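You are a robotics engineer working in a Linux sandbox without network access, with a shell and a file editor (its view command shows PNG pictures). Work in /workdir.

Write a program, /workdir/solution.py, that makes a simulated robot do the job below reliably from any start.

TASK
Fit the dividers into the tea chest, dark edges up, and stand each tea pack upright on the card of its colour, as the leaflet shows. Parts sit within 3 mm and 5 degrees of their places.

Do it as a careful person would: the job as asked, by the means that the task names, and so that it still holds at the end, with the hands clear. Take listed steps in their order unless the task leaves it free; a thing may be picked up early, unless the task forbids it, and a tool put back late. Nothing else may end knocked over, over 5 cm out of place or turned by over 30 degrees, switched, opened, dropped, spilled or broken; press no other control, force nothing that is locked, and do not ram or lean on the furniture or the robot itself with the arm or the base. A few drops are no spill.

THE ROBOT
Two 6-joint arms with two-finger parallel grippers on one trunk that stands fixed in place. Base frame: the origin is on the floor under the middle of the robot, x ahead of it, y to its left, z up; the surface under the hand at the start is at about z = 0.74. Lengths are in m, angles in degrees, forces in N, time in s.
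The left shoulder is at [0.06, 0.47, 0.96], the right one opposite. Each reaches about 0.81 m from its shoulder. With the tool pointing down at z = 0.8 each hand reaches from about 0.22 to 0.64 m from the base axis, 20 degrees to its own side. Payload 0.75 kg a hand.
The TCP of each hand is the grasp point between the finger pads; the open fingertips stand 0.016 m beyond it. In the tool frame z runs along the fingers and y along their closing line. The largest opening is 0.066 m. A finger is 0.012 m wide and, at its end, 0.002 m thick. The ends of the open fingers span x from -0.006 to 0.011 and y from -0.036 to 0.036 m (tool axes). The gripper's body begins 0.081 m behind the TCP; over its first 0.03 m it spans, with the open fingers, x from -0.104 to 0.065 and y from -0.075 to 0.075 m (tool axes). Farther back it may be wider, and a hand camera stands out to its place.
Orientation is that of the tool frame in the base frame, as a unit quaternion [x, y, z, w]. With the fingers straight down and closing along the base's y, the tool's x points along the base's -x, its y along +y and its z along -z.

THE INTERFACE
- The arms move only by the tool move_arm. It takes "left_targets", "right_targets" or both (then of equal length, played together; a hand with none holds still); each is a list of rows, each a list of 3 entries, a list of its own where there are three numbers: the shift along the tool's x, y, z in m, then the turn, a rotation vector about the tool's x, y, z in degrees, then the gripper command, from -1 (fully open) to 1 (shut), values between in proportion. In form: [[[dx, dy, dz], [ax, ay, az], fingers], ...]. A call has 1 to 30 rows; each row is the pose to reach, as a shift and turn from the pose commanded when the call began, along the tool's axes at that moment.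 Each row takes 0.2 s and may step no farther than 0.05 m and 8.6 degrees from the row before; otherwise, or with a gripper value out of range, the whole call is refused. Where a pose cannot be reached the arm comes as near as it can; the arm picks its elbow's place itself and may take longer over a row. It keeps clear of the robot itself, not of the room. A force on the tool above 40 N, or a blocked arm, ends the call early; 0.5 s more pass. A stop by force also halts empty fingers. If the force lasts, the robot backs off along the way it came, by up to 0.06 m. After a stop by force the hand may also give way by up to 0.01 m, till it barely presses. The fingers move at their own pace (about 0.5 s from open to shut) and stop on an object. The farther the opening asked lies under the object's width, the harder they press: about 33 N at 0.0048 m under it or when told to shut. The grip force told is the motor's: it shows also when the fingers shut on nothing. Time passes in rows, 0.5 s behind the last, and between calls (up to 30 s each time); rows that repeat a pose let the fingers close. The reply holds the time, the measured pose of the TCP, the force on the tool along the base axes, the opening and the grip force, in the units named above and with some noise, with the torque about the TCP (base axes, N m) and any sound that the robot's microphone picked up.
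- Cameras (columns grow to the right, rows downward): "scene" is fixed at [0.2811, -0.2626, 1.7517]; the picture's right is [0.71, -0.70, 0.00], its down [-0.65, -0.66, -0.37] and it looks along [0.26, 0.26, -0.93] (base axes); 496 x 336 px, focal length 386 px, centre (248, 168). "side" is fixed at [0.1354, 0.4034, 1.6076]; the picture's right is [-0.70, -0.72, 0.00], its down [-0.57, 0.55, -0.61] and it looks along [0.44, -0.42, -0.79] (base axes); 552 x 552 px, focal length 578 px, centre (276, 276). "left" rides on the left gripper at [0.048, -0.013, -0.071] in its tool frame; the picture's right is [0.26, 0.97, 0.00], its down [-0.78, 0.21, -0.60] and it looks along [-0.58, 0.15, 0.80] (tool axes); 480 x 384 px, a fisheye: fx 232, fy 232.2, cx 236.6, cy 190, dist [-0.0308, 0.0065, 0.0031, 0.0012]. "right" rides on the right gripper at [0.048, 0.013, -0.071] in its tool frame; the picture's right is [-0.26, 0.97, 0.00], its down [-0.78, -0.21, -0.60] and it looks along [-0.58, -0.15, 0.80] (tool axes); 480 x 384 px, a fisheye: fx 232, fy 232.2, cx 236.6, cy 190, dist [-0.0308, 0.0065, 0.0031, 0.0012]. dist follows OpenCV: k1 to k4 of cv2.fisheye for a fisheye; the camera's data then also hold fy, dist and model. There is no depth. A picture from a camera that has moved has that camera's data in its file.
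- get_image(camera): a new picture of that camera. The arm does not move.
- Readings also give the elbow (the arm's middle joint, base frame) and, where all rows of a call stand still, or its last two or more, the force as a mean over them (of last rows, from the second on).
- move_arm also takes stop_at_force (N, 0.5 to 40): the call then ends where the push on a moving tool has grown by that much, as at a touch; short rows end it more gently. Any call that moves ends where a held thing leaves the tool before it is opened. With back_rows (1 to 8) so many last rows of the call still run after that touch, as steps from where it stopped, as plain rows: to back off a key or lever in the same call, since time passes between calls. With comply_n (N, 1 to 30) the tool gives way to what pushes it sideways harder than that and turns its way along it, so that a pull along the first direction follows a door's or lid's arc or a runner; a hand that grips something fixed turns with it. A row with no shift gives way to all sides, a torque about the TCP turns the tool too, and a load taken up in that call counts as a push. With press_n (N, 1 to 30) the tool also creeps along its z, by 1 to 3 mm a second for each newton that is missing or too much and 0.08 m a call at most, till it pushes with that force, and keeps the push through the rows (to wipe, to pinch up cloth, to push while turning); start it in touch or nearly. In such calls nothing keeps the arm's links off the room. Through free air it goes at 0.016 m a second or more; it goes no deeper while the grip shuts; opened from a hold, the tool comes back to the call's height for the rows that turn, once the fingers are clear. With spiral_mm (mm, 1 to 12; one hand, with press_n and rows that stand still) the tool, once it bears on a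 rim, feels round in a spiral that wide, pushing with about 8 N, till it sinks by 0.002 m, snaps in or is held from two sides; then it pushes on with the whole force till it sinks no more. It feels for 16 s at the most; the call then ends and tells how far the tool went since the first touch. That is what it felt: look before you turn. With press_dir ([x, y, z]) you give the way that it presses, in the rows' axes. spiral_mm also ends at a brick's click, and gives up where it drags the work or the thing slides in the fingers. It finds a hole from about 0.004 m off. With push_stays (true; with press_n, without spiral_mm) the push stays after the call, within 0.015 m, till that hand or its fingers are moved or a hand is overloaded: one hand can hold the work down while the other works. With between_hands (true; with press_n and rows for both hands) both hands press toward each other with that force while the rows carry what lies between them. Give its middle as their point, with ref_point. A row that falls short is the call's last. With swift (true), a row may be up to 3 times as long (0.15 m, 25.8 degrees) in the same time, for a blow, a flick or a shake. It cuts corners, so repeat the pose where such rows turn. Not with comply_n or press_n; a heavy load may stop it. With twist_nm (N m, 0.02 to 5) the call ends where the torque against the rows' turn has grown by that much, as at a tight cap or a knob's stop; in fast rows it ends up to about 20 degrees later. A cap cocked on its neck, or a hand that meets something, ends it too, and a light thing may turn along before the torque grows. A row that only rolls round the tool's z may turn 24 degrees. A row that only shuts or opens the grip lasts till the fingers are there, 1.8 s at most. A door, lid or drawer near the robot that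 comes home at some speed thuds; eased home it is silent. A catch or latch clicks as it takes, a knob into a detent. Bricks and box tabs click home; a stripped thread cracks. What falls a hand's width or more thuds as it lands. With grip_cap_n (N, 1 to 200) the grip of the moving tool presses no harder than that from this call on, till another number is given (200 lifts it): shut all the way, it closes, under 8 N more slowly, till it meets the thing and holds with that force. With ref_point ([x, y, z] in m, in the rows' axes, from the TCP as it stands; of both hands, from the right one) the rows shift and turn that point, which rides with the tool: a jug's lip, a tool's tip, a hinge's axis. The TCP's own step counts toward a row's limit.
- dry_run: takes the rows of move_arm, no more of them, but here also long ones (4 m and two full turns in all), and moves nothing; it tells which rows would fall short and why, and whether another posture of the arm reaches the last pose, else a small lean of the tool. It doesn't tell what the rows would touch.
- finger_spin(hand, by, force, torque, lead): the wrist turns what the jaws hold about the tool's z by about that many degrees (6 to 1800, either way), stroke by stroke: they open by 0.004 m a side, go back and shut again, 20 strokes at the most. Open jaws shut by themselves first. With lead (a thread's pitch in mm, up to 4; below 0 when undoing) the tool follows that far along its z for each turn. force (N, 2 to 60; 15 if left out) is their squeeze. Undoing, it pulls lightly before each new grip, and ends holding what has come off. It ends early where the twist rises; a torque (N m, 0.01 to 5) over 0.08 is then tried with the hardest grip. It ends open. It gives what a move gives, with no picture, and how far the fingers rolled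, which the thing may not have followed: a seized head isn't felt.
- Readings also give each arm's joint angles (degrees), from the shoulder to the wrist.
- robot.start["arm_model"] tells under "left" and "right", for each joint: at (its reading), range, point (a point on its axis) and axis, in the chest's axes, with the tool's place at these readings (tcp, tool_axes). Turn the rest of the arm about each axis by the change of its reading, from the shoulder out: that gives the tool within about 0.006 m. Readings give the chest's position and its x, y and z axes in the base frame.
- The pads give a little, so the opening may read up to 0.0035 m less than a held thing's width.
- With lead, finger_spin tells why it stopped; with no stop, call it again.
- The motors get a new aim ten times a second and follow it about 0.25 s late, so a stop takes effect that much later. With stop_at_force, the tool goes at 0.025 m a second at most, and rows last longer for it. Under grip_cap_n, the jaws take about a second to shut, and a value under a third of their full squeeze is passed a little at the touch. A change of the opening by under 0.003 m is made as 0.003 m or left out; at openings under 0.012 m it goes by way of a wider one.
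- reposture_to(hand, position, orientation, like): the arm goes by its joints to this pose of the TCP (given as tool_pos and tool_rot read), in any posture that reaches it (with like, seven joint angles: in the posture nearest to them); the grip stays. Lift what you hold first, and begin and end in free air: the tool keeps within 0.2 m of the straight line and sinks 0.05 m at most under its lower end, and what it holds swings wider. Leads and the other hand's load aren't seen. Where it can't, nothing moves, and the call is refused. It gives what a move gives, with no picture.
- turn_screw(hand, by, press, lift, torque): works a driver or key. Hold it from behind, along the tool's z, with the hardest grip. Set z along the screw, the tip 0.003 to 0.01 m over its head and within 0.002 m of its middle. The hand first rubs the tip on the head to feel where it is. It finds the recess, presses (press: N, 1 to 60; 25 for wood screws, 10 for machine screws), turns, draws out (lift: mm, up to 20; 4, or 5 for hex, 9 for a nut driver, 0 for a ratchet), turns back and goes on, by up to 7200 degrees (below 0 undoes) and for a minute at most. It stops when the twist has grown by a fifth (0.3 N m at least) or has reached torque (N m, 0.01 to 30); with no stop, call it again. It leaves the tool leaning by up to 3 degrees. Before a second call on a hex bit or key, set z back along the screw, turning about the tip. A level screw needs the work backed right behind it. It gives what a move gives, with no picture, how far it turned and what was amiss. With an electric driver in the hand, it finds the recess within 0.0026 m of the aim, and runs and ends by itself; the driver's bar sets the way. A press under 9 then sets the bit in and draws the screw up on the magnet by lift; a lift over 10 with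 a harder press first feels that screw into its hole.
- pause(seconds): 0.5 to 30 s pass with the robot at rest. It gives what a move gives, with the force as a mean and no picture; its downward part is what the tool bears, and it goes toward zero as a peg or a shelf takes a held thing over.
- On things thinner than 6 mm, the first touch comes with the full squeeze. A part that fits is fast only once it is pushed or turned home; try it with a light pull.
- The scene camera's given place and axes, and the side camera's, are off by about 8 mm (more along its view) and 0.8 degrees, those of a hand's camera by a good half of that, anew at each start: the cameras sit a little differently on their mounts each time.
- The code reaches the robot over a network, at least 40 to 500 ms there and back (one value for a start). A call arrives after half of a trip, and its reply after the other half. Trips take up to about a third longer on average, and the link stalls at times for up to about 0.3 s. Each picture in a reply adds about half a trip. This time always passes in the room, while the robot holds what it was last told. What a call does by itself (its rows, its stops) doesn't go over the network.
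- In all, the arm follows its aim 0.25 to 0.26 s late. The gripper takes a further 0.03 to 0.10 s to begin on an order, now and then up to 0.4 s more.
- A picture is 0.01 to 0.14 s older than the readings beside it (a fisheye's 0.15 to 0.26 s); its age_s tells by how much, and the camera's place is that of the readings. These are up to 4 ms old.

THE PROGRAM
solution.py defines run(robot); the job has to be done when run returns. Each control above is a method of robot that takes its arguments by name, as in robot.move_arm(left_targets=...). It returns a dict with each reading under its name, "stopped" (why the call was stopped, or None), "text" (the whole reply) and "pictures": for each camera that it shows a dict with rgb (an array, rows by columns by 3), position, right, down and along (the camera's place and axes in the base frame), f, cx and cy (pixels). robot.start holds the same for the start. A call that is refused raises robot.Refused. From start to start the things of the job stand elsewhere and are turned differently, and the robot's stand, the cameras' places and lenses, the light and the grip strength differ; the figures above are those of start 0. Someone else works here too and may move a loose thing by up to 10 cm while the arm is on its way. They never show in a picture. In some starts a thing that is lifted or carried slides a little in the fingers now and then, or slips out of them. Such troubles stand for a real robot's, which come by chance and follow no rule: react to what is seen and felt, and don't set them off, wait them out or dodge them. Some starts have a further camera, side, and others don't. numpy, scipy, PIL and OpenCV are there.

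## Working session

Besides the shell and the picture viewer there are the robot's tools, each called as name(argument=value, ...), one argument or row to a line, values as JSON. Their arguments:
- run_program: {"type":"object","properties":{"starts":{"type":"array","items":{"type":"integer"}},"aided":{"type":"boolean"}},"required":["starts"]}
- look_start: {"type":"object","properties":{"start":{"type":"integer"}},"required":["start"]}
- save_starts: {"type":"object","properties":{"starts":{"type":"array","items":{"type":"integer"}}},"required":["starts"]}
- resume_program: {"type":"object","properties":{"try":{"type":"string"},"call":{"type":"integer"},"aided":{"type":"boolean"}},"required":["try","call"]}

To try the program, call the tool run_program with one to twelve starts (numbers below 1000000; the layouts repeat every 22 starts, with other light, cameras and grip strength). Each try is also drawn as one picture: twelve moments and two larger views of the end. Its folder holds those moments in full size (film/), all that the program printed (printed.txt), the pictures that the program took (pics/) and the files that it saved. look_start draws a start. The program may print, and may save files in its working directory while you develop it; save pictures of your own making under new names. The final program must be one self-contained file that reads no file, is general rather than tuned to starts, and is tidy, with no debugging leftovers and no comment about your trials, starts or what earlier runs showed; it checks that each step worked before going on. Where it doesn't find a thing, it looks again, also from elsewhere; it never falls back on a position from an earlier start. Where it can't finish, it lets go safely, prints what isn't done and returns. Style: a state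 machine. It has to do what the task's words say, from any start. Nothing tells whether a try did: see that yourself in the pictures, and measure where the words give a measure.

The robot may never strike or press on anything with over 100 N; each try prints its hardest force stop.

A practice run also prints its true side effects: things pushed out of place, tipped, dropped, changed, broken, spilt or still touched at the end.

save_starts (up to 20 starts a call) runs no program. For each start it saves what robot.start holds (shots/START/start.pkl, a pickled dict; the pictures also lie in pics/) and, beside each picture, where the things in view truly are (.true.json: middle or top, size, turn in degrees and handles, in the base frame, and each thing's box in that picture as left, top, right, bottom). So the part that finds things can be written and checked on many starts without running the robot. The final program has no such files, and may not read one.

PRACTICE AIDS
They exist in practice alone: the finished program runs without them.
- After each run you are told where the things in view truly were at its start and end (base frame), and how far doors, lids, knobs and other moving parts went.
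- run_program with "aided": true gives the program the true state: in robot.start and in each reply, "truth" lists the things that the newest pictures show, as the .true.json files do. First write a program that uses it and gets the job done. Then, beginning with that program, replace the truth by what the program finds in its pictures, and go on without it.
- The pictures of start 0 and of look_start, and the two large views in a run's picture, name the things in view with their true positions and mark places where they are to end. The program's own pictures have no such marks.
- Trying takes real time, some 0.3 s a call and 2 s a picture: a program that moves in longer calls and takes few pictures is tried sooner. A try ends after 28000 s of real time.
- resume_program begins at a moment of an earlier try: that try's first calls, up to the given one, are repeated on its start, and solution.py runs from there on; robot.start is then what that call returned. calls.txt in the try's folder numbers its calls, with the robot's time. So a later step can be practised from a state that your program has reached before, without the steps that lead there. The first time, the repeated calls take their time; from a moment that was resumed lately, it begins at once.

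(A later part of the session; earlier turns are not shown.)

```bash
cd /workdir && sed -n 1,480p solution.py
```

```text
"""Fit the dividers into the tea chest and stand each tea pack on the card of its colour.

A fixed camera finds the things roughly; the hand cameras then fit their outlines closely. The chest is
drawn into reach, the left hand fits the dividers, the right hand the packs, and the chest is pushed back.
The state machine that does this is Job, at the end of the file.

Poses are 4 x 4 matrices in m. The sizes of things, the finger openings and small distances are in mm.
"""

from collections import Counter
from contextlib import suppress
from copy import deepcopy
from itertools import product

import cv2
import numpy as np
from scipy.ndimage import grey_dilation
from scipy.optimize import least_squares, linear_sum_assignment
from scipy.spatial.transform import Rotation

MM = 0.001


# ---------------------------------------------------------------- geometry

def pose(rotation=np.eye(3), position=(0, 0, 0)):
    frame = np.eye(4)
    frame[:3, :3], frame[:3, 3] = rotation, position
    return frame


def shift(x=0.0, y=0.0, z=0.0):
    return pose(position=(x, y, z))


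def offset(x=0.0, y=0.0, z=0.0):
    """A shift given in mm."""
    return shift(x * MM, y * MM, z * MM)


def turn(axis, degrees):
    return pose(Rotation.from_euler(axis, degrees, degrees=True).as_matrix())


def inverse(frame):
    return pose(frame[:3, :3].T, -frame[:3, :3].T @ frame[:3, 3])


def carry(frame, points):
    return np.asarray(points, float) @ frame[:3, :3].T + frame[:3, 3]


def from_vector(vector):
    """A frame from a shift (m) and a rotation vector (rad)."""
    return pose(Rotation.from_rotvec(vector[3:]).as_matrix(), vector[:3])


def to_vector(frame):
    return np.r_[frame[:3, 3], Rotation.from_matrix(frame[:3, :3]).as_rotvec()]


def orthonormal(columns):
    left, _, right = np.linalg.svd(np.array(columns, float).T)
    return left @ right


def unit(vectors):
    return vectors / (np.linalg.norm(vectors, axis=-1, keepdims=True) + 1e-12)


def heading(frame):
    return np.degrees(np.arctan2(frame[1, 0], frame[0, 0]))


def wrapped(degrees, period=360.0):
    return (degrees + period / 2) % period - period / 2


def gap(first, second):
    """Distance (m) and angle (degrees) between two frames."""
    vector = to_vector(inverse(first) @ second)
    return np.linalg.norm(vector[:3]), np.degrees(np.linalg.norm(vector[3:]))


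def blend(first, second, share):
    return first @ from_vector(share * to_vector(inverse(first) @ second))


def doubt(millimetres, degrees, frame=np.eye(4)):
    """Covariance of a pose that is unsure by so much along and about the axes of frame."""
    sigma = np.r_[np.broadcast_to(millimetres, 3) * MM, np.radians(np.broadcast_to(degrees, 3))]
    rotation = frame[:3, :3]
    lever = np.cross(frame[:3, 3], rotation.T).T
    adjoint = np.block([[rotation, lever], [np.zeros((3, 3)), rotation]])
    return adjoint @ np.diag(sigma ** 2) @ adjoint.T


# ---------------------------------------------------------------- pictures

TABLE = 0.74
BENCH = (0.20, 0.80, -0.58, 0.58)
HUES = {"red": (0, 9), "orange": (24, 8), "yellow": (50, 11), "green": (125, 35),
        "blue": (218, 22), "purple": (283, 25)}


def ramp(value, low, high):
    return np.clip((value - low) / (high - low), 0.0, 1.0)


def likeness(rgb, colour, faded=False):
    """How much white-balanced pixels look like the named colour, from 0 to 1; faded allows for glare and shade."""
    hsv = cv2.cvtColor(np.ascontiguousarray(rgb, np.float32), cv2.COLOR_RGB2HSV)
    hue, saturation, value = hsv[..., 0], hsv[..., 1], hsv[..., 2]
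    if colour == "white":
        return ramp(saturation, 0.28, 0.18) * ramp(value, 170, 225)
    if colour == "black":
        return ramp(saturation * value, 24, 12) * ramp(value, 125, 95)
    if colour == "table":
        return ramp(saturation, 0.2, 0.12) * ramp(value, 60, 100)
    if colour == "wood":
        return ramp(abs(hue - 36), 11, 7) * ramp(saturation, 0.28, 0.37) * ramp(value, 30, 60)
    if colour == "brown":
        return ramp(abs(wrapped(hue - 20)), 28, 20) * ramp(saturation, 0.1, 0.2)
    if colour == "cool":
        return ramp(abs(hue - 200), 115, 100) * ramp(saturation, 0.25, 0.4) * ramp(value, 40, 70)
    if colour == "lit orange":  # glare turns it to a pale yellow
        pale = ramp(abs(hue - 47), 20, 15) * ramp(abs(saturation - 0.35), 0.23, 0.15) * ramp(value, 190, 220)
        return np.maximum(pale, likeness(rgb, "orange"))
    middle, spread = HUES[colour]
    least = {"red": 0.4, "orange": 0.4, "yellow": 0.22 - 0.17 * ramp(value, 240, 252)}.get(colour, 0.22)
    if faded:
        least, spread, value = least * (0.9 - 0.6 * ramp(value, 160, 220)), 1.2 * spread, 3 * value
    return (ramp(abs(wrapped(hue - middle)), 1.5 * spread, 0.8 * spread)
            * ramp(saturation, least, least + 0.12) * ramp(saturation * value, 15, 35))


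class View:
    """One picture with its lens, its place, and the part of it that is free of the fingers."""

    def __init__(self, picture, place=None, balance=None):
        self.rgb = cv2.GaussianBlur(picture["rgb"].astype(np.float32), (0, 0), 0.6)
        self.focal = np.array([picture["f"], picture.get("fy", picture["f"])])
        self.centre = np.array([picture["cx"], picture["cy"]])
        self.distortion = picture.get("dist")
        self.place = self.told_place(picture) if place is None else place
        self.free = np.zeros(self.rgb.shape[:2], np.uint8)
        self.free[2:-2, 2:-2] = 1
        if self.distortion is not None:
            rows, columns = np.indices(self.free.shape)
            self.free[np.hypot(columns - self.centre[0], rows - self.centre[1]) > 234] = 0
        self.balance = self.table_balance() if balance is None else balance
        self.rgb *= 1 + (self.balance - 1) * ramp(self.rgb[..., 1:2], 254, 235)

    @staticmethod
    def told_place(picture):
        return pose(orthonormal([picture["right"], picture["down"], picture["along"]]), picture["position"])

    def pixels(self, points, frame=np.eye(4)):
        """Where points, given in frame, lie in the picture."""
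        seen = carry(inverse(self.place) @ frame, points)
        if self.distortion is None:
            return seen[..., :2] / seen[..., 2:] * self.focal + self.centre
        radius = np.hypot(seen[..., :1], seen[..., 1:2]) + 1e-12
        angle = np.minimum(np.arctan2(radius, seen[..., 2:]), 1.7)
        stretch = np.polyval([*self.distortion[::-1], 1.0], angle ** 2)
        return seen[..., :2] * (angle * stretch / radius) * self.focal + self.centre

    @staticmethod
    def sample(image, pixels):
        return cv2.remap(image, pixels.astype(np.float32), None, cv2.INTER_LINEAR)

    def table_balance(self):
        """Gains that turn the table, which is the largest light area, to a neutral and light grey."""
        pixels = self.pixels(grid((0.21, 0.6, -0.5, 0.5), TABLE, 5 * MM))
        colours = self.sample(self.rgb, pixels)[self.sample(self.free, pixels) > 0]
        colours = colours[(colours[:, 1] > 0.75 * np.percentile(colours[:, 1], 80)) & (colours.max(1) < 252)] + 0.1
        if len(colours) < 20:
            return np.ones(3, np.float32)
        return np.median(colours.mean(1, keepdims=True) / colours, axis=0) * max(1.0, 160 / np.median(colours.mean(1)))

    def cover(self, corners, frame, margin=3):
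        """Rule out the pixels of a convex body."""
        corners = np.asarray(corners, float)
        share = np.linspace(0, 1, 9)[:, None, None, None]
        points = (corners[:, None] * share + corners[None] * (1 - share)).reshape(-1, 3)
        outline = cv2.convexHull(np.round(self.pixels(points, frame)).astype(np.int32))
        cv2.fillConvexPoly(self.free, outline, 0)
        cv2.polylines(self.free, [outline], True, 0, 2 * margin)


def grid(area, height, step):
    x, y = np.meshgrid(np.arange(area[0] + step / 2, area[1], step),
                       np.arange(area[2] + step / 2, area[3], step), indexing="ij")
    return np.stack([x, y, np.full_like(x, height)], axis=-1)


def around(point, reach):
    return point[0] - reach, point[0] + reach, point[1] - reach, point[1] + reach


def search(view, layers, level, area, headings):
    """Slide a pattern of coloured layers (colour, weight, points) over an area.

    Returns the best pose and its score; a perfect match scores the sum of the positive weights.
    """
    step = 3 * MM
    half = int(max(np.linalg.norm(points[:, :2], axis=1).max() for *_, points in layers) / step) + 2
    wide = np.add(area, np.array([-1, 1, -1, 1]) * half * step)
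    maps = []
    for colour, weight, points in layers:
        cells = grid(wide, level + points[0, 2], step)
        pixels = view.pixels(cells)
        seen = view.sample(likeness(view.rgb, colour), pixels)
        seen = cv2.morphologyEx(seen, cv2.MORPH_CLOSE, np.ones((3, 3)))
        maps.append(weight * np.where(view.sample(view.free, pixels) > 0, seen, 0.4).astype(np.float32))
    best = None, -np.inf
    for angle in headings:
        total = 0.0
        for (*_, points), values in zip(layers, maps):
            kernel = np.zeros((2 * half + 1, 2 * half + 1), np.float32)
            spots = np.round(carry(turn("z", angle), points)[:, :2] / step).astype(int) + half
            np.add.at(kernel, tuple(spots.T), 1.0 / len(spots))
            total = total + cv2.filter2D(values, -1, kernel)[half:-half, half:-half]
        row, column = np.unravel_index(total.argmax(), total.shape)
        if total[row, column] > best[1]:
            best = shift(*cells[row + half, column + half, :2], level) @ turn("z", angle), total[row, column]
    return best


# ---------------------------------------------------------------- fitting outlines

class Shape:
    """Edges to look for, and the boxes that can hide them. Measures are given in mm."""

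    def __init__(self):
        self.points, self.along, self.inward = np.zeros((3, 0, 3))
        self.kinds = np.zeros(0, object)
        self.boxes = []

    def line(self, start, end, inward, kind, spacing=4.0):
        start, end = np.array(start, float), np.array(end, float)
        count = max(2, int(np.linalg.norm(end - start) / spacing + 0.123))
        points = start + (end - start) * ((np.arange(count) + 0.7) / (count + 0.4))[:, None]
        self.points = np.vstack([self.points, points * MM])
        self.along = np.vstack([self.along, np.tile(unit(end - start), (count, 1))])
        self.inward = np.vstack([self.inward, np.tile(unit(np.array(inward, float)), (count, 1))])
        self.kinds = np.append(self.kinds, [kind] * count)

    def rectangle(self, x0, x1, y0, y1, z, kind, sides="xXyY", spacing=4.0):
        lines = {"x": ((x0, y0, z), (x0, y1, z), (x1 - x0, 0, 0)), "X": ((x1, y0, z), (x1, y1, z), (x0 - x1, 0, 0)),
                 "y": ((x0, y0, z), (x1, y0, z), (0, y1 - y0, 0)), "Y": ((x0, y1, z), (x1, y1, z), (0, y0 - y1, 0))}
        for side in sides:
            self.line(*lines[side], kind, spacing)

    def box(self, corner, opposite, eye=None, outline=None, crease=None, spacing=4.0):
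        """A solid box; with eye, also its outline and its inner creases as seen from there."""
        low, high = np.minimum(corner, opposite) * 1.0, np.maximum(corner, opposite) * 1.0
        self.boxes.append((np.eye(4), low * MM, high * MM))
        if eye is None:
            return
        for axis in range(3):
            across = [(axis + 1) % 3, (axis + 2) % 3]
            for signs in np.array([(-1, -1), (-1, 1), (1, -1), (1, 1)]):
                start, end, inward = low.copy(), high.copy(), np.zeros(3)
                start[across] = end[across] = np.where(signs > 0, high[across], low[across])
                inward[across] = -signs
                facing = unit(eye / MM - (start + end) / 2)[across] * signs
                if facing.min() < 0 < facing.max() and outline:
                    self.line(start, end, inward, outline, spacing)
                elif facing.min() > 0.06 and crease:
                    self.line(start, end, inward, crease, spacing)

    def add(self, other, frame, edges=True):
        self.boxes += [(frame @ inner, low, high) for inner, low, high in other.boxes]
        if edges:
            self.points = np.vstack([self.points, carry(frame, other.points)])
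            self.along = np.vstack([self.along, other.along @ frame[:3, :3].T])
            self.inward = np.vstack([self.inward, other.inward @ frame[:3, :3].T])
            self.kinds = np.append(self.kinds, other.kinds)
        return self

    def distance(self, points):
        """Roughly how far each point is from the boxes; inside, it is below zero."""
        least = np.inf
        for frame, low, high in self.boxes:
            local = carry(inverse(frame), points)
            least = np.minimum(least, np.maximum(low - local, local - high).max(-1))
        return least

    def visible(self, eye):
        shown = np.ones(len(self.points), bool)
        for frame, low, high in self.boxes:
            origin = carry(inverse(frame), eye)
            rays = carry(inverse(frame), self.points) - origin + 1e-12
            first, second = (low + 0.1 * MM - origin) / rays, (high - 0.1 * MM - origin) / rays
            enter, leave = np.minimum(first, second).max(1), np.maximum(first, second).min(1)
            shown &= ~((enter < leave) & (enter < 1) & (leave > 0))
        return shown


def plausible(kind, inner, outer):
    """How well the colours on the two sides of a step suit this kind of edge, from 0 to 1."""
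    lighter = np.log((inner.max(-1) + 15) / (outer.max(-1) + 15))
    if kind == "light":
        return ramp(lighter, 0.0, 0.12)
    if kind == "dark":
        return ramp(-lighter, 0.0, 0.12)
    if kind == "finger":
        return ramp(-lighter, 0.1, 0.4) * ramp(inner.max(-1), 130, 90) * ramp(outer.max(-1), 50, 90)
    if kind in ("strip", "strip end"):
        outside = ramp((outer - inner) @ np.array([0.5, 0.5, -0.8]), 2, 10)
        if kind == "strip end":
            outside = np.maximum(outside, likeness(outer, "cool"))
        return outside * (1 - 0.7 * likeness(inner, "wood")) * (1 - likeness(inner, "cool"))
    if kind == "far strip":
        return likeness(inner, "brown") * ramp((inner - outer)[..., 0], 4, 14)
    if kind == "wood":
        return 0.35 + 0.65 * likeness(inner, "wood")
    if kind == "card":
        return np.maximum(ramp(lighter, 0.0, 0.12), likeness(outer, "brown") - 0.7 * likeness(inner, "brown"))
    if kind == "tray":
        return likeness(inner, "brown") * likeness(outer, "table")
    colour, *crease = kind.split()
    if colour == "white":
        inside, outside = (ramp(np.ptp(rgb, axis=-1) / (rgb.max(-1) + 1), 0.42, 0.3) * ramp(rgb.max(-1), 55, 85)
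                           for rgb in (inner, outer))
        return inside * (outside if crease else 0.6 + 0.4 * ramp(lighter, 0.0, 0.12))
    inside, outside = (np.maximum(likeness(rgb, colour), 0.7 * likeness(rgb, colour, faded=True))
                       for rgb in (inner, outer))
    return np.maximum(inside * (outside if crease else 1 - 0.5 * outside), 0.28)


class Steps:
    """The colour steps that lie across a shape's edges in a picture, near where a pose puts them."""

    PITCH = 0.5

    def __init__(self, view, shape, frame, root, least_reach):
        shown = shape.visible(carry(inverse(frame), view.place[:3, 3]))
        shown &= view.sample(view.free, view.pixels(shape.points, frame)[None])[0] > 0
        self.count = int(shown.sum())
        if self.count < 8:
            return
        self.points, self.kinds = shape.points[shown], shape.kinds[shown]
        self.spots = view.pixels(self.points, frame)
        slope = np.stack([view.pixels(self.points + 1e-5 * axis, frame) - self.spots for axis in np.eye(3)], 1) / 1e-5
        tangent = unit(np.einsum("ni,nij->nj", shape.along[shown], slope))
        normal = tangent[:, ::-1] * (-1, 1)
        self.normal = normal * np.sign(np.einsum("ni,nij,nj->n", shape.inward[shown], slope, normal))[:, None]
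        push = np.einsum("nij,nj->ni", slope, self.normal)
        self.effect = np.hstack([push, np.cross(self.points, push)]) @ root
        self.spread = np.linalg.norm(self.effect, axis=1)
        self.reach = int(np.clip(3 * np.percentile(self.spread, 90), 5, 60)) if least_reach is None else least_reach
        offsets = np.arange(-self.reach - 2, self.reach + 2.1, self.PITCH)
        track = self.spots[:, None] + offsets[:, None] * self.normal[:, None]
        colours = sum(view.sample(view.rgb, track + side * tangent[:, None]) for side in (-1, 0, 1)) / 3
        free = view.sample(view.free, track) > 0
        change = np.linalg.norm(colours[:, 4:] - colours[:, :-4] + colours[:, 3:-1] - colours[:, 1:-3], axis=-1)
        before, here, after = change[:, 1:-3], change[:, 2:-2], change[:, 3:-1]
        self.offsets = offsets[4:-4] + self.PITCH * np.clip(
            0.5 * (before - after) / np.minimum(before - 2 * here + after, -1e-6), -0.5, 0.5)
        contrast = here * np.clip(70 / (colours[:, 4:-4].max(-1) + 1), 1, 2)
        self.weights = ramp(contrast, 6, 40) ** 0.5 * ((here > before) & (here >= after) & free[:, 8:] & free[:, :-8])
        for kind in set(self.kinds):
            rows = self.kinds == kind
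            sides = colours[rows, 7:-1], colours[rows, 1:-7]
            suits = plausible(kind, *sides)
            if kind == "far strip":  # blur can merge a divider's dark strip with the 1 mm of wood around it
                sharp = plausible("strip", *sides)
                self.offsets[rows] += (suits >= sharp) * (shape.inward[shown] * push).sum(1)[rows, None] * MM
                suits = np.maximum(suits, sharp)
            self.weights[rows] *= suits

    def best_guess(self):
        """The change of pose, in units of its doubt, that explains the most steps."""
        random = np.random.default_rng(0)
        leaders, scale = np.zeros((1, 6)), 1.2
        for draws in (4000, 2000, 1500, 1000, 1000):
            width = max(0.8, 0.25 * scale * np.median(self.spread)) / self.PITCH
            span = np.arange(-int(2 * width), int(2 * width) + 1)
            table = grey_dilation(self.weights, structure=-(span[None] / (2 * width)) ** 2, mode="constant")
            table[:, [0, -1]] = 0
            guesses = leaders[random.integers(len(leaders), size=draws)] + scale * random.normal(size=(draws, 6))
            guesses = np.vstack([leaders, guesses])
            cells = np.round((guesses @ self.effect.T + self.reach) / self.PITCH).astype(int)
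            score = table[np.arange(self.count), np.clip(cells, 0, table.shape[1] - 1)].mean(1)
            leaders = guesses[np.argsort(0.003 * (guesses ** 2).sum(1) - score)[:30]]
            scale *= 0.45
        return leaders[0]

    def nearest(self, width):
        """For each point the offset of the likeliest step close by, and the trust in it."""
        trust = self.weights / (1 + (self.offsets / width) ** 2) ** 2
        choice = np.arange(self.count), trust.argmax(1)
        return self.offsets[choice], trust[choice]


class Fit:
    """A shape's pose in a picture: frame, its covariance, and the share of the edges that were found."""

    def __init__(self, view, outline, frame, covariance):
        self.frame, self.covariance, self.quality, self.count, self.found = frame, covariance, 0.0, 0, 0
        root = np.linalg.cholesky(covariance + 1e-12 * np.eye(6))
        change = np.zeros(6)
        for share, width in ((1, None), (0.3, None), (1, 3.0), (1, 2.0), (1, 1.5), (1, 1.2), (1, 1.2)):
            if width is None or width > 2:
                shape = outline(carry(inverse(self.frame), view.place[:3, 3]))
            steps = Steps(view, shape, self.frame, share * root, width and 4)
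            if steps.count < 8:
                return
            if width is None:
                change = change + share * steps.best_guess()
            else:
                offsets, trust = steps.nearest(width)
                information = steps.effect.T @ (steps.effect * trust[:, None]) + np.eye(6)
                change = change + np.linalg.solve(information, steps.effect.T @ (offsets * trust) - change)
            self.frame = frame @ from_vector(root @ change)
        self.covariance = root @ np.linalg.inv(information) @ root.T
        self.count, self.found = steps.count, (trust > 0.2).sum()
        self.quality = self.found / np.hypot(self.count, 50)


# ---------------------------------------------------------------- the parts (mm)

CHEST_X, CHEST_Y, CHEST_TOP = 86.0, 104.0, 59.2
WALL, LINING, LINING_TOP, FLOOR, FEET = 8.0, 3.8, 57.2, 11.0, 5.0
SLOT, PITCH, ROW = 9.4, 48.0, 39.0
CARD_X, CARD_Y = 28.2, 16.2
LONG, SHORT, THICKNESS, DIVIDER_TOP, NOTCH = 191.0, 155.0, 8.0, 46.0, 9.0
PACK = np.array([64.5, 34.5, 82.0])
HOLDER_X, HOLDER_Y, HOLDER_FLOOR, HOLDER_TOP, RAIL = 109.7, 59.8, 6.0, 17.8, 11.6
HOLDER_SLOTS = (-90.0, -30.0, 30.0, 90.0)
TRAY_X, TRAY_Y, TRAY_FLOOR, TRAY_TOP = 167.5, 135.0, 4.0, 12.0
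COMPARTMENTS = [(x, k * PITCH) for x in (ROW, -ROW) for k in (1.5, 0.5, -0.5, -1.5)]
COLOURS = [*HUES, "white", "black"]

FINGER_PARTS = (
    [(8.3, 0, 16), (-1.5, 0, 15), (8.3, 1.5, 16), (17, 4, -27), (17, 20.5, -27), (-17, 4, -27), (-17, 20.5, -27)],
    [(17, 4, -27), (-17, 4, -27), (19, 36, -30), (-18, 36, -30), (23, 42, -42), (-23, 42, -42),
     (25, 34, -62), (-30, 34, -62), (25, 6, -62), (-30, 6, -62)])


def hand_points(opening):
    """Points on the outside of the fingers and of the gripper's body, in the tool frame."""
    finger = [(x, y, 16 - up) for up in range(0, 43, 6)
              for x in (8.3 + 0.2 * up, 3.5, -1.2 - 0.37 * up) for y in (0, 1.4 + 0.44 * up)] + FINGER_PARTS[1]
    finger = np.add(finger, (0, opening / 2, 0))
    body = list(product(np.linspace(-104, 65, 7), np.linspace(-75, 75, 7), (-81, -120, -160, -200)))
    return np.vstack([finger, finger * (1, -1, 1), body, *product((35, 65), (-30, 0, 30), [-64])]) * MM


def finger_shape(opening):
    shape = Shape()
    for sign in (-1, 1):
        def corner(x, y, z):
            return x, sign * (opening / 2 + y), z
        shape.line(corner(7.0, -0.05, 14.8), corner(-0.7, -0.1, 14.7), (0, sign, -1), "finger", 1.5)
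        shape.line(corner(-1.19, -0.1, 14.72), corner(-22.68, 5.96, -44.0), (0.2, sign, 0), "finger", 3.0)
        shape.line(corner(8.27, 1.34, 16.0), corner(16.67, 19.89, -26.0), (-1, 0, 0), "finger", 3.0)
    return shape


def fixtures_shape():
    """The bench and the robot's own body, in the base frame."""
    shape = Shape()
    shape.box((0, -1000, 0), (1000, 1000, TABLE / MM))
    shape.box((-180, -1000, 0), (180, 1000, 835))
    return shape


def chest_shape(eye=None):
    shape = Shape()
    shape.box((-CHEST_X, -CHEST_Y, FEET), (CHEST_X, CHEST_Y, FLOOR))
    for angle in (0, 90, 180, 270):
        deep, wide, slots = (CHEST_Y, CHEST_X, [0]) if angle % 180 else (CHEST_X, CHEST_Y, [-PITCH, 0, PITCH])
        side, face = Shape(), deep - WALL - LINING
        side.box((deep - WALL, -wide, FEET), (deep, wide, CHEST_TOP))
        contour = FEET if eye is not None and carry(turn("z", -angle), eye)[0] > deep * MM else CHEST_TOP
        side.line((deep, WALL - wide, contour), (deep, wide - WALL, contour), (-1, 0, 0), "dark")
        ends = [WALL + LINING - wide, *(y + s * SLOT / 2 for y in slots for s in (-1, 1)), wide - WALL - LINING]
```

```bash
cd /workdir && sed -n 480,940p solution.py
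```

```text
        ends = [WALL + LINING - wide, *(y + s * SLOT / 2 for y in slots for s in (-1, 1)), wide - WALL - LINING]
        for start, end in zip(ends[::2], ends[1::2]):
            side.box((face, start, 0), (deep - WALL, end, LINING_TOP))
            side.rectangle(face, deep - WALL, start, end, LINING_TOP, "light", "xX")
        for y in slots:
            for sign in (-1, 1):
                edge = y + sign * SLOT / 2
                side.line((face, edge, FLOOR), (face, edge, LINING_TOP), (0, sign, 0), "light", 6.0)
                side.line((face, edge, LINING_TOP), (deep - WALL, edge, LINING_TOP), (0, sign, 0), "light")
        shape.add(side, turn("z", angle))
    for x, y in COMPARTMENTS:
        shape.rectangle(x - CARD_X, x + CARD_X, y - CARD_Y, y + CARD_Y, FLOOR + 0.3, "card", spacing=6.0)
    return shape


def divider_shape(length, eye=None):
    """A divider standing dark edge up: the long one notched on top, a short one underneath."""
    shape, half, side = Shape(), length / 2, THICKNESS / 2
    notches = (-PITCH, 0, PITCH) if length == LONG else (0,)
    ends = [-half, *(x + s * NOTCH / 2 for x in notches for s in (-1, 1)), half]
    heights = (0, DIVIDER_TOP / 2) if length == LONG else (DIVIDER_TOP / 2, DIVIDER_TOP)
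    far = eye is not None and np.hypot(eye[1], eye[2] - DIVIDER_TOP * MM) > 75 * MM
    shape.box((-half, -side, heights[0]), (half, side, heights[1]))
    for start, end in zip(ends[::2], ends[1::2]):
        shape.box((start, -side, 0), (end, side, DIVIDER_TOP))
        strip = start + 1, end - 1, 1 - side, side - 1, DIVIDER_TOP + 0.2
        shape.rectangle(*strip, "far strip" if far else "strip", "yY", 2.5)
        shape.rectangle(*strip, "far strip" if far else "strip end", "xX", 0.4)
    if eye is not None:
        near = np.copysign(side, eye[1])
        if abs(eye[1]) > (side + 4) * MM:
            shape.line((-half, near, 0), (half, near, 0), (0, 0, 1), "wood")
            for sign in (-1, 1):
                y = -near if sign * eye[0] > half * MM else near
                shape.line((sign * half, y, 0), (sign * half, y, DIVIDER_TOP), (-sign, -np.sign(y), 0), "wood")
        if abs(eye[1]) > eye[2]:
            shape.line((-half, near, DIVIDER_TOP), (half, near, DIVIDER_TOP), (0, 0, -1), "wood")
            for x, sign in product(notches, (-1, 1)):
                start, end = ((x + sign * NOTCH / 2, near, DIVIDER_TOP - z) for z in heights)
                shape.line(start, end, (sign, 0, 0), "light", 1.5)
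    return shape


def holder_shape(eye=None):
    shape = Shape()
    shape.box((-HOLDER_X, -HOLDER_Y, 0), (HOLDER_X, HOLDER_Y, HOLDER_FLOOR))
    shape.rectangle(-HOLDER_X, HOLDER_X, RAIL - HOLDER_Y, HOLDER_Y - RAIL, HOLDER_FLOOR, "light", "xX", 3.0)
    ends = [-HOLDER_X, *(x + s * RAIL / 2 for x in HOLDER_SLOTS for s in (-1, 1)), HOLDER_X]
    for sign in (-1, 1):
        for start, end in zip(ends[::2], ends[1::2]):
            inner, outer = sign * (HOLDER_Y - RAIL), sign * HOLDER_Y
            shape.box((start, inner, 0), (end, outer, HOLDER_TOP))
            shape.rectangle(start, end, inner, outer, HOLDER_TOP, "light", spacing=3.0)
    return shape


def tray_shape(eye=None):
    shape = Shape()
    shape.box((-TRAY_X, -TRAY_Y, 0), (TRAY_X, TRAY_Y, TRAY_FLOOR))
    for sign in (-1, 1):
        shape.box((sign * TRAY_X, -TRAY_Y, 0), (sign * (TRAY_X - 4), TRAY_Y, TRAY_TOP - 1))
        shape.box((-TRAY_X, sign * TRAY_Y, 0), (TRAY_X, sign * (TRAY_Y - 4), TRAY_TOP - 1))
    shape.rectangle(-TRAY_X, TRAY_X, 25 - TRAY_Y, TRAY_Y - 25, TRAY_TOP - 1, "tray", "xX")
    shape.rectangle(25 - TRAY_X, TRAY_X - 25, -TRAY_Y, TRAY_Y, TRAY_TOP - 1, "tray", "yY")
    return shape


def pack_shape(colour, eye=None):
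    shape = Shape()
    shape.box(PACK * (-0.5, -0.5, 0), PACK * (0.5, 0.5, 1), eye, colour, colour + " crease", 2.5)
    return shape


def patch(half_x, half_y, z, band=None, at=(0, 0)):
    """Points that fill a level rectangle, or only a band along its border."""
    points = grid((-half_x, half_x, -half_y, half_y), z, 2.0).reshape(-1, 3)
    if band:
        points = points[(abs(points[:, 0]) > half_x - band) | (abs(points[:, 1]) > half_y - band)]
    return (points + (*at, 0)) * MM


def chest_layers():
    return [("brown", 0.8, patch(CHEST_X, CHEST_Y, CHEST_TOP, 12)),
            ("brown", -0.8, patch(CHEST_X + 14, CHEST_Y + 14, CHEST_TOP, 12)),
            ("wood", 1.0, patch(CHEST_X - WALL, CHEST_Y - WALL, LINING_TOP - 12, 8)),
            ("cool", 1.0, patch(CHEST_X - 16, CHEST_Y - 16, FLOOR)),
            ("table", -0.5, patch(CHEST_X, CHEST_Y, FLOOR))]


def holder_layers():
    return [("wood", 0.5, patch(HOLDER_X, HOLDER_Y, HOLDER_TOP)),
            ("wood", 0.5, patch(HOLDER_X, HOLDER_Y, HOLDER_TOP, 12)),
            ("wood", -0.8, patch(HOLDER_X + 24, HOLDER_Y + 24, HOLDER_TOP, 20))]


def tray_layers():
    return [("table", -1.0, patch(TRAY_X, TRAY_Y, TRAY_TOP, 24)),
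            ("brown", 0.5, patch(TRAY_X, TRAY_Y, TRAY_TOP, 24)),
            ("table", 0.5, patch(TRAY_X + 20, TRAY_Y + 20, TRAY_TOP, 18))]


def box_layers(colour, size):
    half_x, half_y, height = size * (0.5, 0.5, 1)
    body = 0.0 if colour == "white" else 0.3
    return [(colour, 1 - body, patch(half_x, half_y, height, 8)),
            (colour, body, patch(half_x, half_y, 0.3 * height)),
            (colour, -0.8, patch(half_x + 10, half_y + 10, height, 8))]


# ---------------------------------------------------------------- the arms

FULL_OPENING = 66.0
FINGERTIPS = offset(3.5, 0, 16)
FINGER_WAIST = np.array([12.0, 0.0, -2.0]) * MM
DOWN = turn("y", 180)
JOINTS = [0, 1, 3, 4, 5, 6]


class Setback(Exception):
    """A step did not work out; the state machine decides how to go on."""


def leaning(degrees):
    """The tool with its fingertips at the origin, pointing down, its wrist tipped toward the camera's side (-x)."""
    return turn("y", -degrees) @ DOWN @ inverse(FINGERTIPS)


class Linkage:
    """Forward and inverse kinematics of one arm."""

    TIGHTEST_ELBOW, STRAIGHTEST_WRIST = 155.0, 11.0

    def __init__(self, start, side):
        model, base = start["arm_model"][side], np.array(start["chest position"])
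        self.zero = np.array(model["at"])[JOINTS]
        self.limits = np.array(model["range"], float)[JOINTS]
        self.limits[2, 1], self.limits[4, 0] = self.TIGHTEST_ELBOW, self.STRAIGHTEST_WRIST
        self.points = np.array(model["point"])[JOINTS] + base
        self.axes = unit(np.array(model["axis"])[JOINTS])
        self.tool = pose(orthonormal(model["tool_axes"]), model["tcp"] + base)
        self.shoulder, self.wrist = self.points[1], carry(inverse(self.tool), self.points[4])
        self.span = np.linalg.norm(self.points[[1, 4]] - self.points[2], axis=1).sum()

    def forward(self, angles):
        frame, points, axes = np.eye(4), [], []
        rotations = Rotation.from_rotvec(self.axes * (angles - self.zero)[:, None], degrees=True).as_matrix()
        for point, axis, rotation in zip(self.points, self.axes, rotations):
            points.append(carry(frame, point))
            axes.append(frame[:3, :3] @ axis)
            frame = frame @ pose(rotation, point - rotation @ point)
        frame = frame @ self.tool
        return frame, np.radians(np.hstack([np.cross(axes, frame[:3, 3] - points), axes])).T

    def solve(self, target, angles):
        for _ in range(25):
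            frame, jacobian = self.forward(angles)
            error = np.r_[target[:3, 3] - frame[:3, 3], to_vector(target @ inverse(frame))[3:]]
            if abs(error).max() < 1e-6:
                break
            step = np.linalg.solve(jacobian.T @ jacobian + 1e-9 * np.eye(6), jacobian.T @ error)
            angles = angles + step * min(1.0, 25.0 / abs(step).max())
        return angles

    def slack(self, target):
        """The degrees that the joints have to spare at a pose; below zero it is out of reach."""
        spare = 250 * (0.99 - np.linalg.norm(carry(target, self.wrist) - self.shoulder) / self.span)
        if spare < 0:
            return spare - 20
        angles = self.solve(target, self.zero)
        return min(spare, *(angles - self.limits[:, 0]), *(self.limits[:, 1] - angles))


class Arm:
    """One arm with its gripper and camera; frame is the pose of its tool.

    The joints read off by a bias, which is found from pictures. Each joint also trails its command
    by a lag that depends on the way it last turned; the lags are learnt from the readings.
    """

    BIAS = 1.2, 0.4, 0.5, 2.5, 2.5, 2.5
    LEAST_TURN = np.array([0.03, 0.05, 0.08, 0.1, 0.12, 0.15])
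    LEARNING = [0.45, 0.45, 0.45, 0.15, 0.15, 0.3], [0, 0.3, 0.3, 0.1, 0.1, 0]

    def __init__(self, robot, side):
        self.robot, self.side = robot, side
        self.sign = 1 if side == "left" else -1
        self.linkage = Linkage(robot.start, side)
        self.bias = np.zeros(6)
        self.lag = np.array([[0.2, 1.7, 0.9, 0.07, 0.03, 0.2], [-0.25, 0.25, 0.15, -0.07, -0.03, -0.2]])
        self.note(robot.start)
        self.command, self.opening = self.frame, FULL_OPENING
        self.told_mount = inverse(self.frame) @ View.told_place(robot.start["pictures"][side])
        self.mount, self.balance = self.told_mount, None

    def read(self, reading, angles):
        self.angles = self.linkage.solve(reading, angles) + self.bias
        self.frame = self.linkage.forward(self.angles)[0]

    def note(self, reply):
        rotation = Rotation.from_quat(reply[f"{self.side}_tool_rot"]).as_matrix()
        self.read(pose(rotation, reply[f"{self.side}_tool_pos"]), np.array(reply[f"{self.side}_joint angles"])[JOINTS])
        self.width = reply[f"{self.side}_width"] / MM
        self.pressing = np.linalg.norm(reply[f"{self.side}_ft_force"]) > 15

    def send(self, commands, **options):
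        fingers = float(np.clip(1 - 2 * self.opening / FULL_OPENING, -1, 1))
        for first in range(0, len(commands), 30):
            batch = commands[first:first + 30]
            steps = [to_vector(inverse(self.command) @ command) for command in batch]
            rows = [[step[:3].tolist(), np.degrees(step[3:]).tolist(), fingers] for step in steps]
            reply = self.robot.move_arm(**{f"{self.side}_targets": rows}, **options)
            self.note(reply)
            self.command = batch[-1]
            if reply["stopped"] or "out of reach" in reply["text"]:
                self.command = self.linkage.forward(self.angles - self.bias)[0]
                if not reply["stopped"]:
                    self.swing(self.linkage.forward(self.angles - self.bias - self.lag.mean(0))[0])
                raise Setback(f"the {self.side} arm stopped: {reply['stopped'] or 'out of reach'}")

    def move(self, *targets, pace=30.0, free=True):
        """Go through the targets in straight lines, at pace mm a row; free means that nothing is touched."""
        commands, start, angles, way = [self.command], self.frame, self.angles, np.zeros(6)
        for target in targets:
            if target is not self.frame and self.linkage.slack(target) < 0:
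                raise Setback(f"the {self.side} arm does not reach {target[:3, 3].round(2)}")
            distance, angle = gap(start, target)
            count = int(max(distance / MM / pace, angle / min(7.0, pace / 3))) + 1
            for share in np.arange(1, count + 1) / count:
                following = self.linkage.solve(blend(start, target, share), angles)
                way = np.sign(following - angles) * (abs(following - angles) * count > self.LEAST_TURN)
                angles = following
                lag = self.lag.mean(0) + way * (self.lag[1] - self.lag[0]) / 2
                last, command = commands[-1], self.linkage.forward(angles - self.bias - lag)[0]
                parts = int(max(np.divide(gap(last, command), (0.048, 8.3)))) + 1
                commands += [blend(last, command, part / parts) for part in range(1, parts + 1)]
            start = target
        self.send(commands[1:] + commands[-1:])
        if free and not self.pressing:
            error = np.clip(self.angles - angles, -1, 1) * abs(way)
            self.lag += error * np.where(way * np.array([[-1], [1]]) > 0, *self.LEARNING)

    def miss(self, target, point=(0, 0, 0)):
        """How far (mm) a point of the tool frame is from where the target has it; height counts less."""
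        return np.linalg.norm((carry(self.frame, point) - carry(target, point)) * (1, 1, 0.5)) / MM

    def settle(self, target, tolerance=1.0, point=(0, 0, 0), pace=10.0, tries=4):
        for _ in range(tries):
            if self.miss(target, point) > tolerance:
                self.move(target, pace=pace)
            if self.pressing:
                return self.relax()

    def rise(self, millimetres, pace=15.0):
        self.move(offset(z=millimetres) @ self.frame, pace=pace)

    def relax(self):
        """Stop pushing."""
        self.move(self.frame, free=False)

    def grip(self, opening, force=None):
        self.opening = opening
        self.send([self.command] * 2, **({"grip_cap_n": force} if force else {}))

    def swing(self, target):
        """Go to the target by the joints, which also makes the commanded pose known."""
        like = np.zeros(7)
        like[JOINTS] = self.linkage.solve(target, self.angles)
        self.note(self.robot.reposture_to(hand=self.side, position=target[:3, 3].tolist(), like=like.tolist(),
                                          orientation=Rotation.from_matrix(target[:3, :3]).as_quat().tolist()))
        self.command = target

    def picture(self):
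        return self.robot.get_image(camera=self.side)["pictures"][self.side]

    def look(self):
        picture = self.picture()
        self.read(View.told_place(picture) @ inverse(self.told_mount), self.angles)
        view = View(picture, self.frame @ self.mount, self.balance)
        self.balance = view.balance
        for sign in (-1, 1):
            for part in FINGER_PARTS:
                view.cover(np.add(part, (0, self.width / 2, 0)) * (MM, sign * MM, MM), self.frame)
        return view

    def find_mount(self):
        """Find how the camera sits on the hand from the outline of the fingers."""
        frame, covariance, quality = np.eye(4), doubt((4, 4, 8), 0.45, self.told_mount), []
        for opening in (FULL_OPENING, 35.0):
            self.grip(opening)
            view = View(self.picture(), self.told_mount, np.ones(3))
            fit = Fit(view, lambda eye: finger_shape(self.width), frame, covariance)
            frame, covariance = fit.frame, fit.covariance
            quality.append(fit.quality)
        if min(quality) < 0.6:
            raise Setback(f"the {self.side} fingers are not to be seen")
        self.mount = inverse(frame) @ self.told_mount

    def correct(self, bias):
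        self.bias, self.angles = self.bias + bias, self.angles + bias
        self.frame = self.linkage.forward(self.angles)[0]


def find_biases(arms, sightings):
    """Correct the arms by sightings (arm, angles, pose in the tool frame) of one thing; returns the thing's pose."""
    def thing(values):
        return shift(*values[12:14], TABLE) @ turn("z", values[14])

    def errors(values):
        biases = dict(zip(arms, values[:12].reshape(2, 6)))
        misses = [to_vector(seen @ inverse(thing(values)) @ arm.linkage.forward(angles + biases[arm])[0])
                  for arm, angles, seen in sightings]
        return np.r_[np.ravel(misses / np.repeat([0.7 * MM, np.radians(0.15)], 3)), values[:12] / np.tile(Arm.BIAS, 2)]

    result = least_squares(errors, np.r_[np.zeros(12), np.mean(BENCH[:2]), 0, 0])
    if abs(result.fun).max() > 10:
        raise Setback("the views of the chest do not agree")
    for arm, bias in zip(arms, result.x[:12].reshape(2, 6)):
        arm.correct(bias)
    return thing(result.x)


# ---------------------------------------------------------------- what is where

class Thing:
    """A thing and its pose. It moves along with its carrier: a hand, a tray, the holder or the chest."""

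    def __init__(self, name, shape, layers=None, level=0.0):
        self.name, self.shape, self.layers = name, shape, layers
        self.level = TABLE + level * MM
        self.solid = shape(None)
        self.carrier, self.local, self.astray, self.lost = None, None, False, False

    @property
    def frame(self):
        return self.local if self.carrier is None else self.carrier.frame @ self.local

    @frame.setter
    def frame(self, frame):
        self.local = frame if self.carrier is None else inverse(self.carrier.frame) @ frame

    def ride(self, carrier):
        frame = self.frame
        self.carrier = carrier
        self.frame = frame

    def standing(self):
        return shift(*self.frame[:2, 3], self.level) @ turn("z", heading(self.frame))


class Part(Thing):
    """A thing that goes into the chest; seat is its place there, origin where it was picked up."""

    def __init__(self, name, shape, colour, size, seat=None):
        super().__init__(name, shape, box_layers(colour, size), TRAY_FLOOR)
        self.colour, self.size, self.middle = colour, size, offset(z=size[2] / 2)
        self.seat, self.origin, self.checked = seat, None, False

    def tilt(self):
        return np.degrees(np.arccos(np.clip(self.frame[2, 2], -1, 1)))

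    def lying(self):
        return self.tilt() > 41

    def error(self):
        """How far (mm) its middle is from its place in the chest; 5 degrees count as 3 mm."""
        distance, angle = gap(self.local @ self.middle, self.seat @ self.middle)
        return max(distance / MM, 0.6 * angle)


class Divider(Part):
    WIDTH, OPENING, RELEASE, FORCE, DEPTH, LIFT, TOLERANCE = THICKNESS, 30.0, 18.0, 200, 24.0, 72.0, 2.6
    LEANS, PLAY = (5, 10, 15, 20, 25), ((1.5, 1.5, 1), (2, 0.3, 1))
    ATTITUDES = np.eye(4), turn("x", 90), turn("x", -90)

    def __init__(self, name, length, seat):
        size = np.array([length, THICKNESS, DIVIDER_TOP])
        super().__init__(f"{name} divider", lambda eye: divider_shape(length, eye), "wood", size, seat)
        self.length = length

    def hold(self, lean, depth=DEPTH):
        return offset(-PITCH / 2, 0, DIVIDER_TOP - depth) @ leaning(lean)

    def flat_holds(self):
        """The ways to take it across its height while it lies on a face."""
        face = self.middle @ turn("x", -90 * np.sign(self.frame[2, 1]))
        for x, lean, end, spin in product((PITCH / 2, self.length / 2 - 9), (0, 25), (-1, 1), (0, 180)):
            yield face @ offset(end * x, 0, -2.5) @ turn("y", end * lean) @ turn("z", spin) @ leaning(0)


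class Pack(Part):
    WIDTH, OPENING, RELEASE, FORCE, DEPTH, LIFT, TOLERANCE = PACK[1], 54.0, 39.0, 10, 25.0, 110.0, 2.0
    LEANS, PLAY = range(10, 46, 4), ((2, 2, 0.3), (0.3, 0.3, 2))
    ATTITUDES = np.eye(4), turn("x", 90), turn("y", 90)
    TIPPED = (20, 0), (30, 0), (40, 0), (40, 180), (50, 180), (0, 0), (0, 180), (-25, 0), (-25, 180)
    ASKEW = 25  # the tilt in the fingers from which on it needs a new hold
    CREEP = 0.4  # how far it lags behind when the chest is pushed home

    def __init__(self, colour):
        super().__init__(f"{colour} pack", lambda eye: pack_shape(colour, eye), colour, PACK)

    def hold(self, lean, depth=DEPTH):
        return offset(0.5 * depth * np.tan(np.radians(lean)), 0, PACK[2] - depth) @ leaning(lean)

    def upper_face(self):
        """While it lies: the frame of its upper face, with x toward the pack's top, and that face's width."""
        beds = (self.middle @ turn("z", angle) @ turn("y", -90) for angle in range(0, 360, 90))
        bed = max(beds, key=lambda bed: (self.frame @ bed)[2, 2])
        _, width, height = PACK @ abs(bed[:3, :3])
        return bed @ offset(z=height / 2), width

    def swap_ends(self):
        self.local = self.local @ offset(z=PACK[2]) @ turn("x", 180)


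class World:
    """The things of the job, and the ways to find them in pictures."""

    def __init__(self):
        self.chest = Thing("chest", chest_shape, chest_layers())
        self.holder = Thing("divider holder", holder_shape, holder_layers(), TRAY_FLOOR)
        self.divider_tray = Thing("divider tray", tray_shape, tray_layers())
        self.tea_tray = Thing("tea tray", tray_shape, tray_layers())
        self.dividers = [Divider("long", LONG, offset(z=FLOOR) @ turn("z", -90))]
        for name, y in ("middle", 0), ("right", -PITCH), ("left", PITCH):
            self.dividers.append(Divider(name, SHORT, offset(0, y, FLOOR)))
        self.packs = [Pack(colour) for colour in COLOURS]
        self.fixtures = fixtures_shape()
        self.random = np.random.default_rng(0)

    def things(self):
        return [self.chest, self.holder, self.divider_tray, self.tea_tray, *self.dividers, *self.packs]

    def surroundings(self, thing, frame):
        """The solid of the other things near a frame, measured from that frame."""
        shape = Shape()
        for other in self.things():
            if thing not in (other, other.carrier) and gap(frame, other.frame)[0] < 0.25:
                shape.add(other.solid, inverse(frame) @ other.frame, edges=False)
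        return shape

    def room(self, thing, tool, opening):
        """The gap (mm) between a hand that takes the thing and everything else."""
        obstacles = self.surroundings(thing, tool).add(self.fixtures, inverse(tool))
        return obstacles.distance(hand_points(opening)).min() / MM

    def blocked(self, part, frame):
        """Whether the bench or another thing takes up the space of a part at this pose."""
        middle = frame @ part.middle
        sunk = (TABLE - middle[2, 3]) / MM + abs(frame[2, :3]) @ part.size / 2
        return sunk > 8 or self.surroundings(part, middle @ offset(15)).distance(np.zeros(3)) < 0.2 * part.WIDTH * MM

    def survey(self, views):
        """Find everything roughly in pictures of the whole bench."""
        def find(thing, area, least, headings=range(-45, 45, 3)):
            finds = (search(view, thing.layers, thing.level, area, headings) for view in views)
            thing.frame, score = max(finds, key=lambda found: found[1])
            if score < least:
                raise Setback(f"the {thing.name} was not found")
            return thing.frame[:2, 3]

        def rule_out(thing, half_x, half_y, heights):
```

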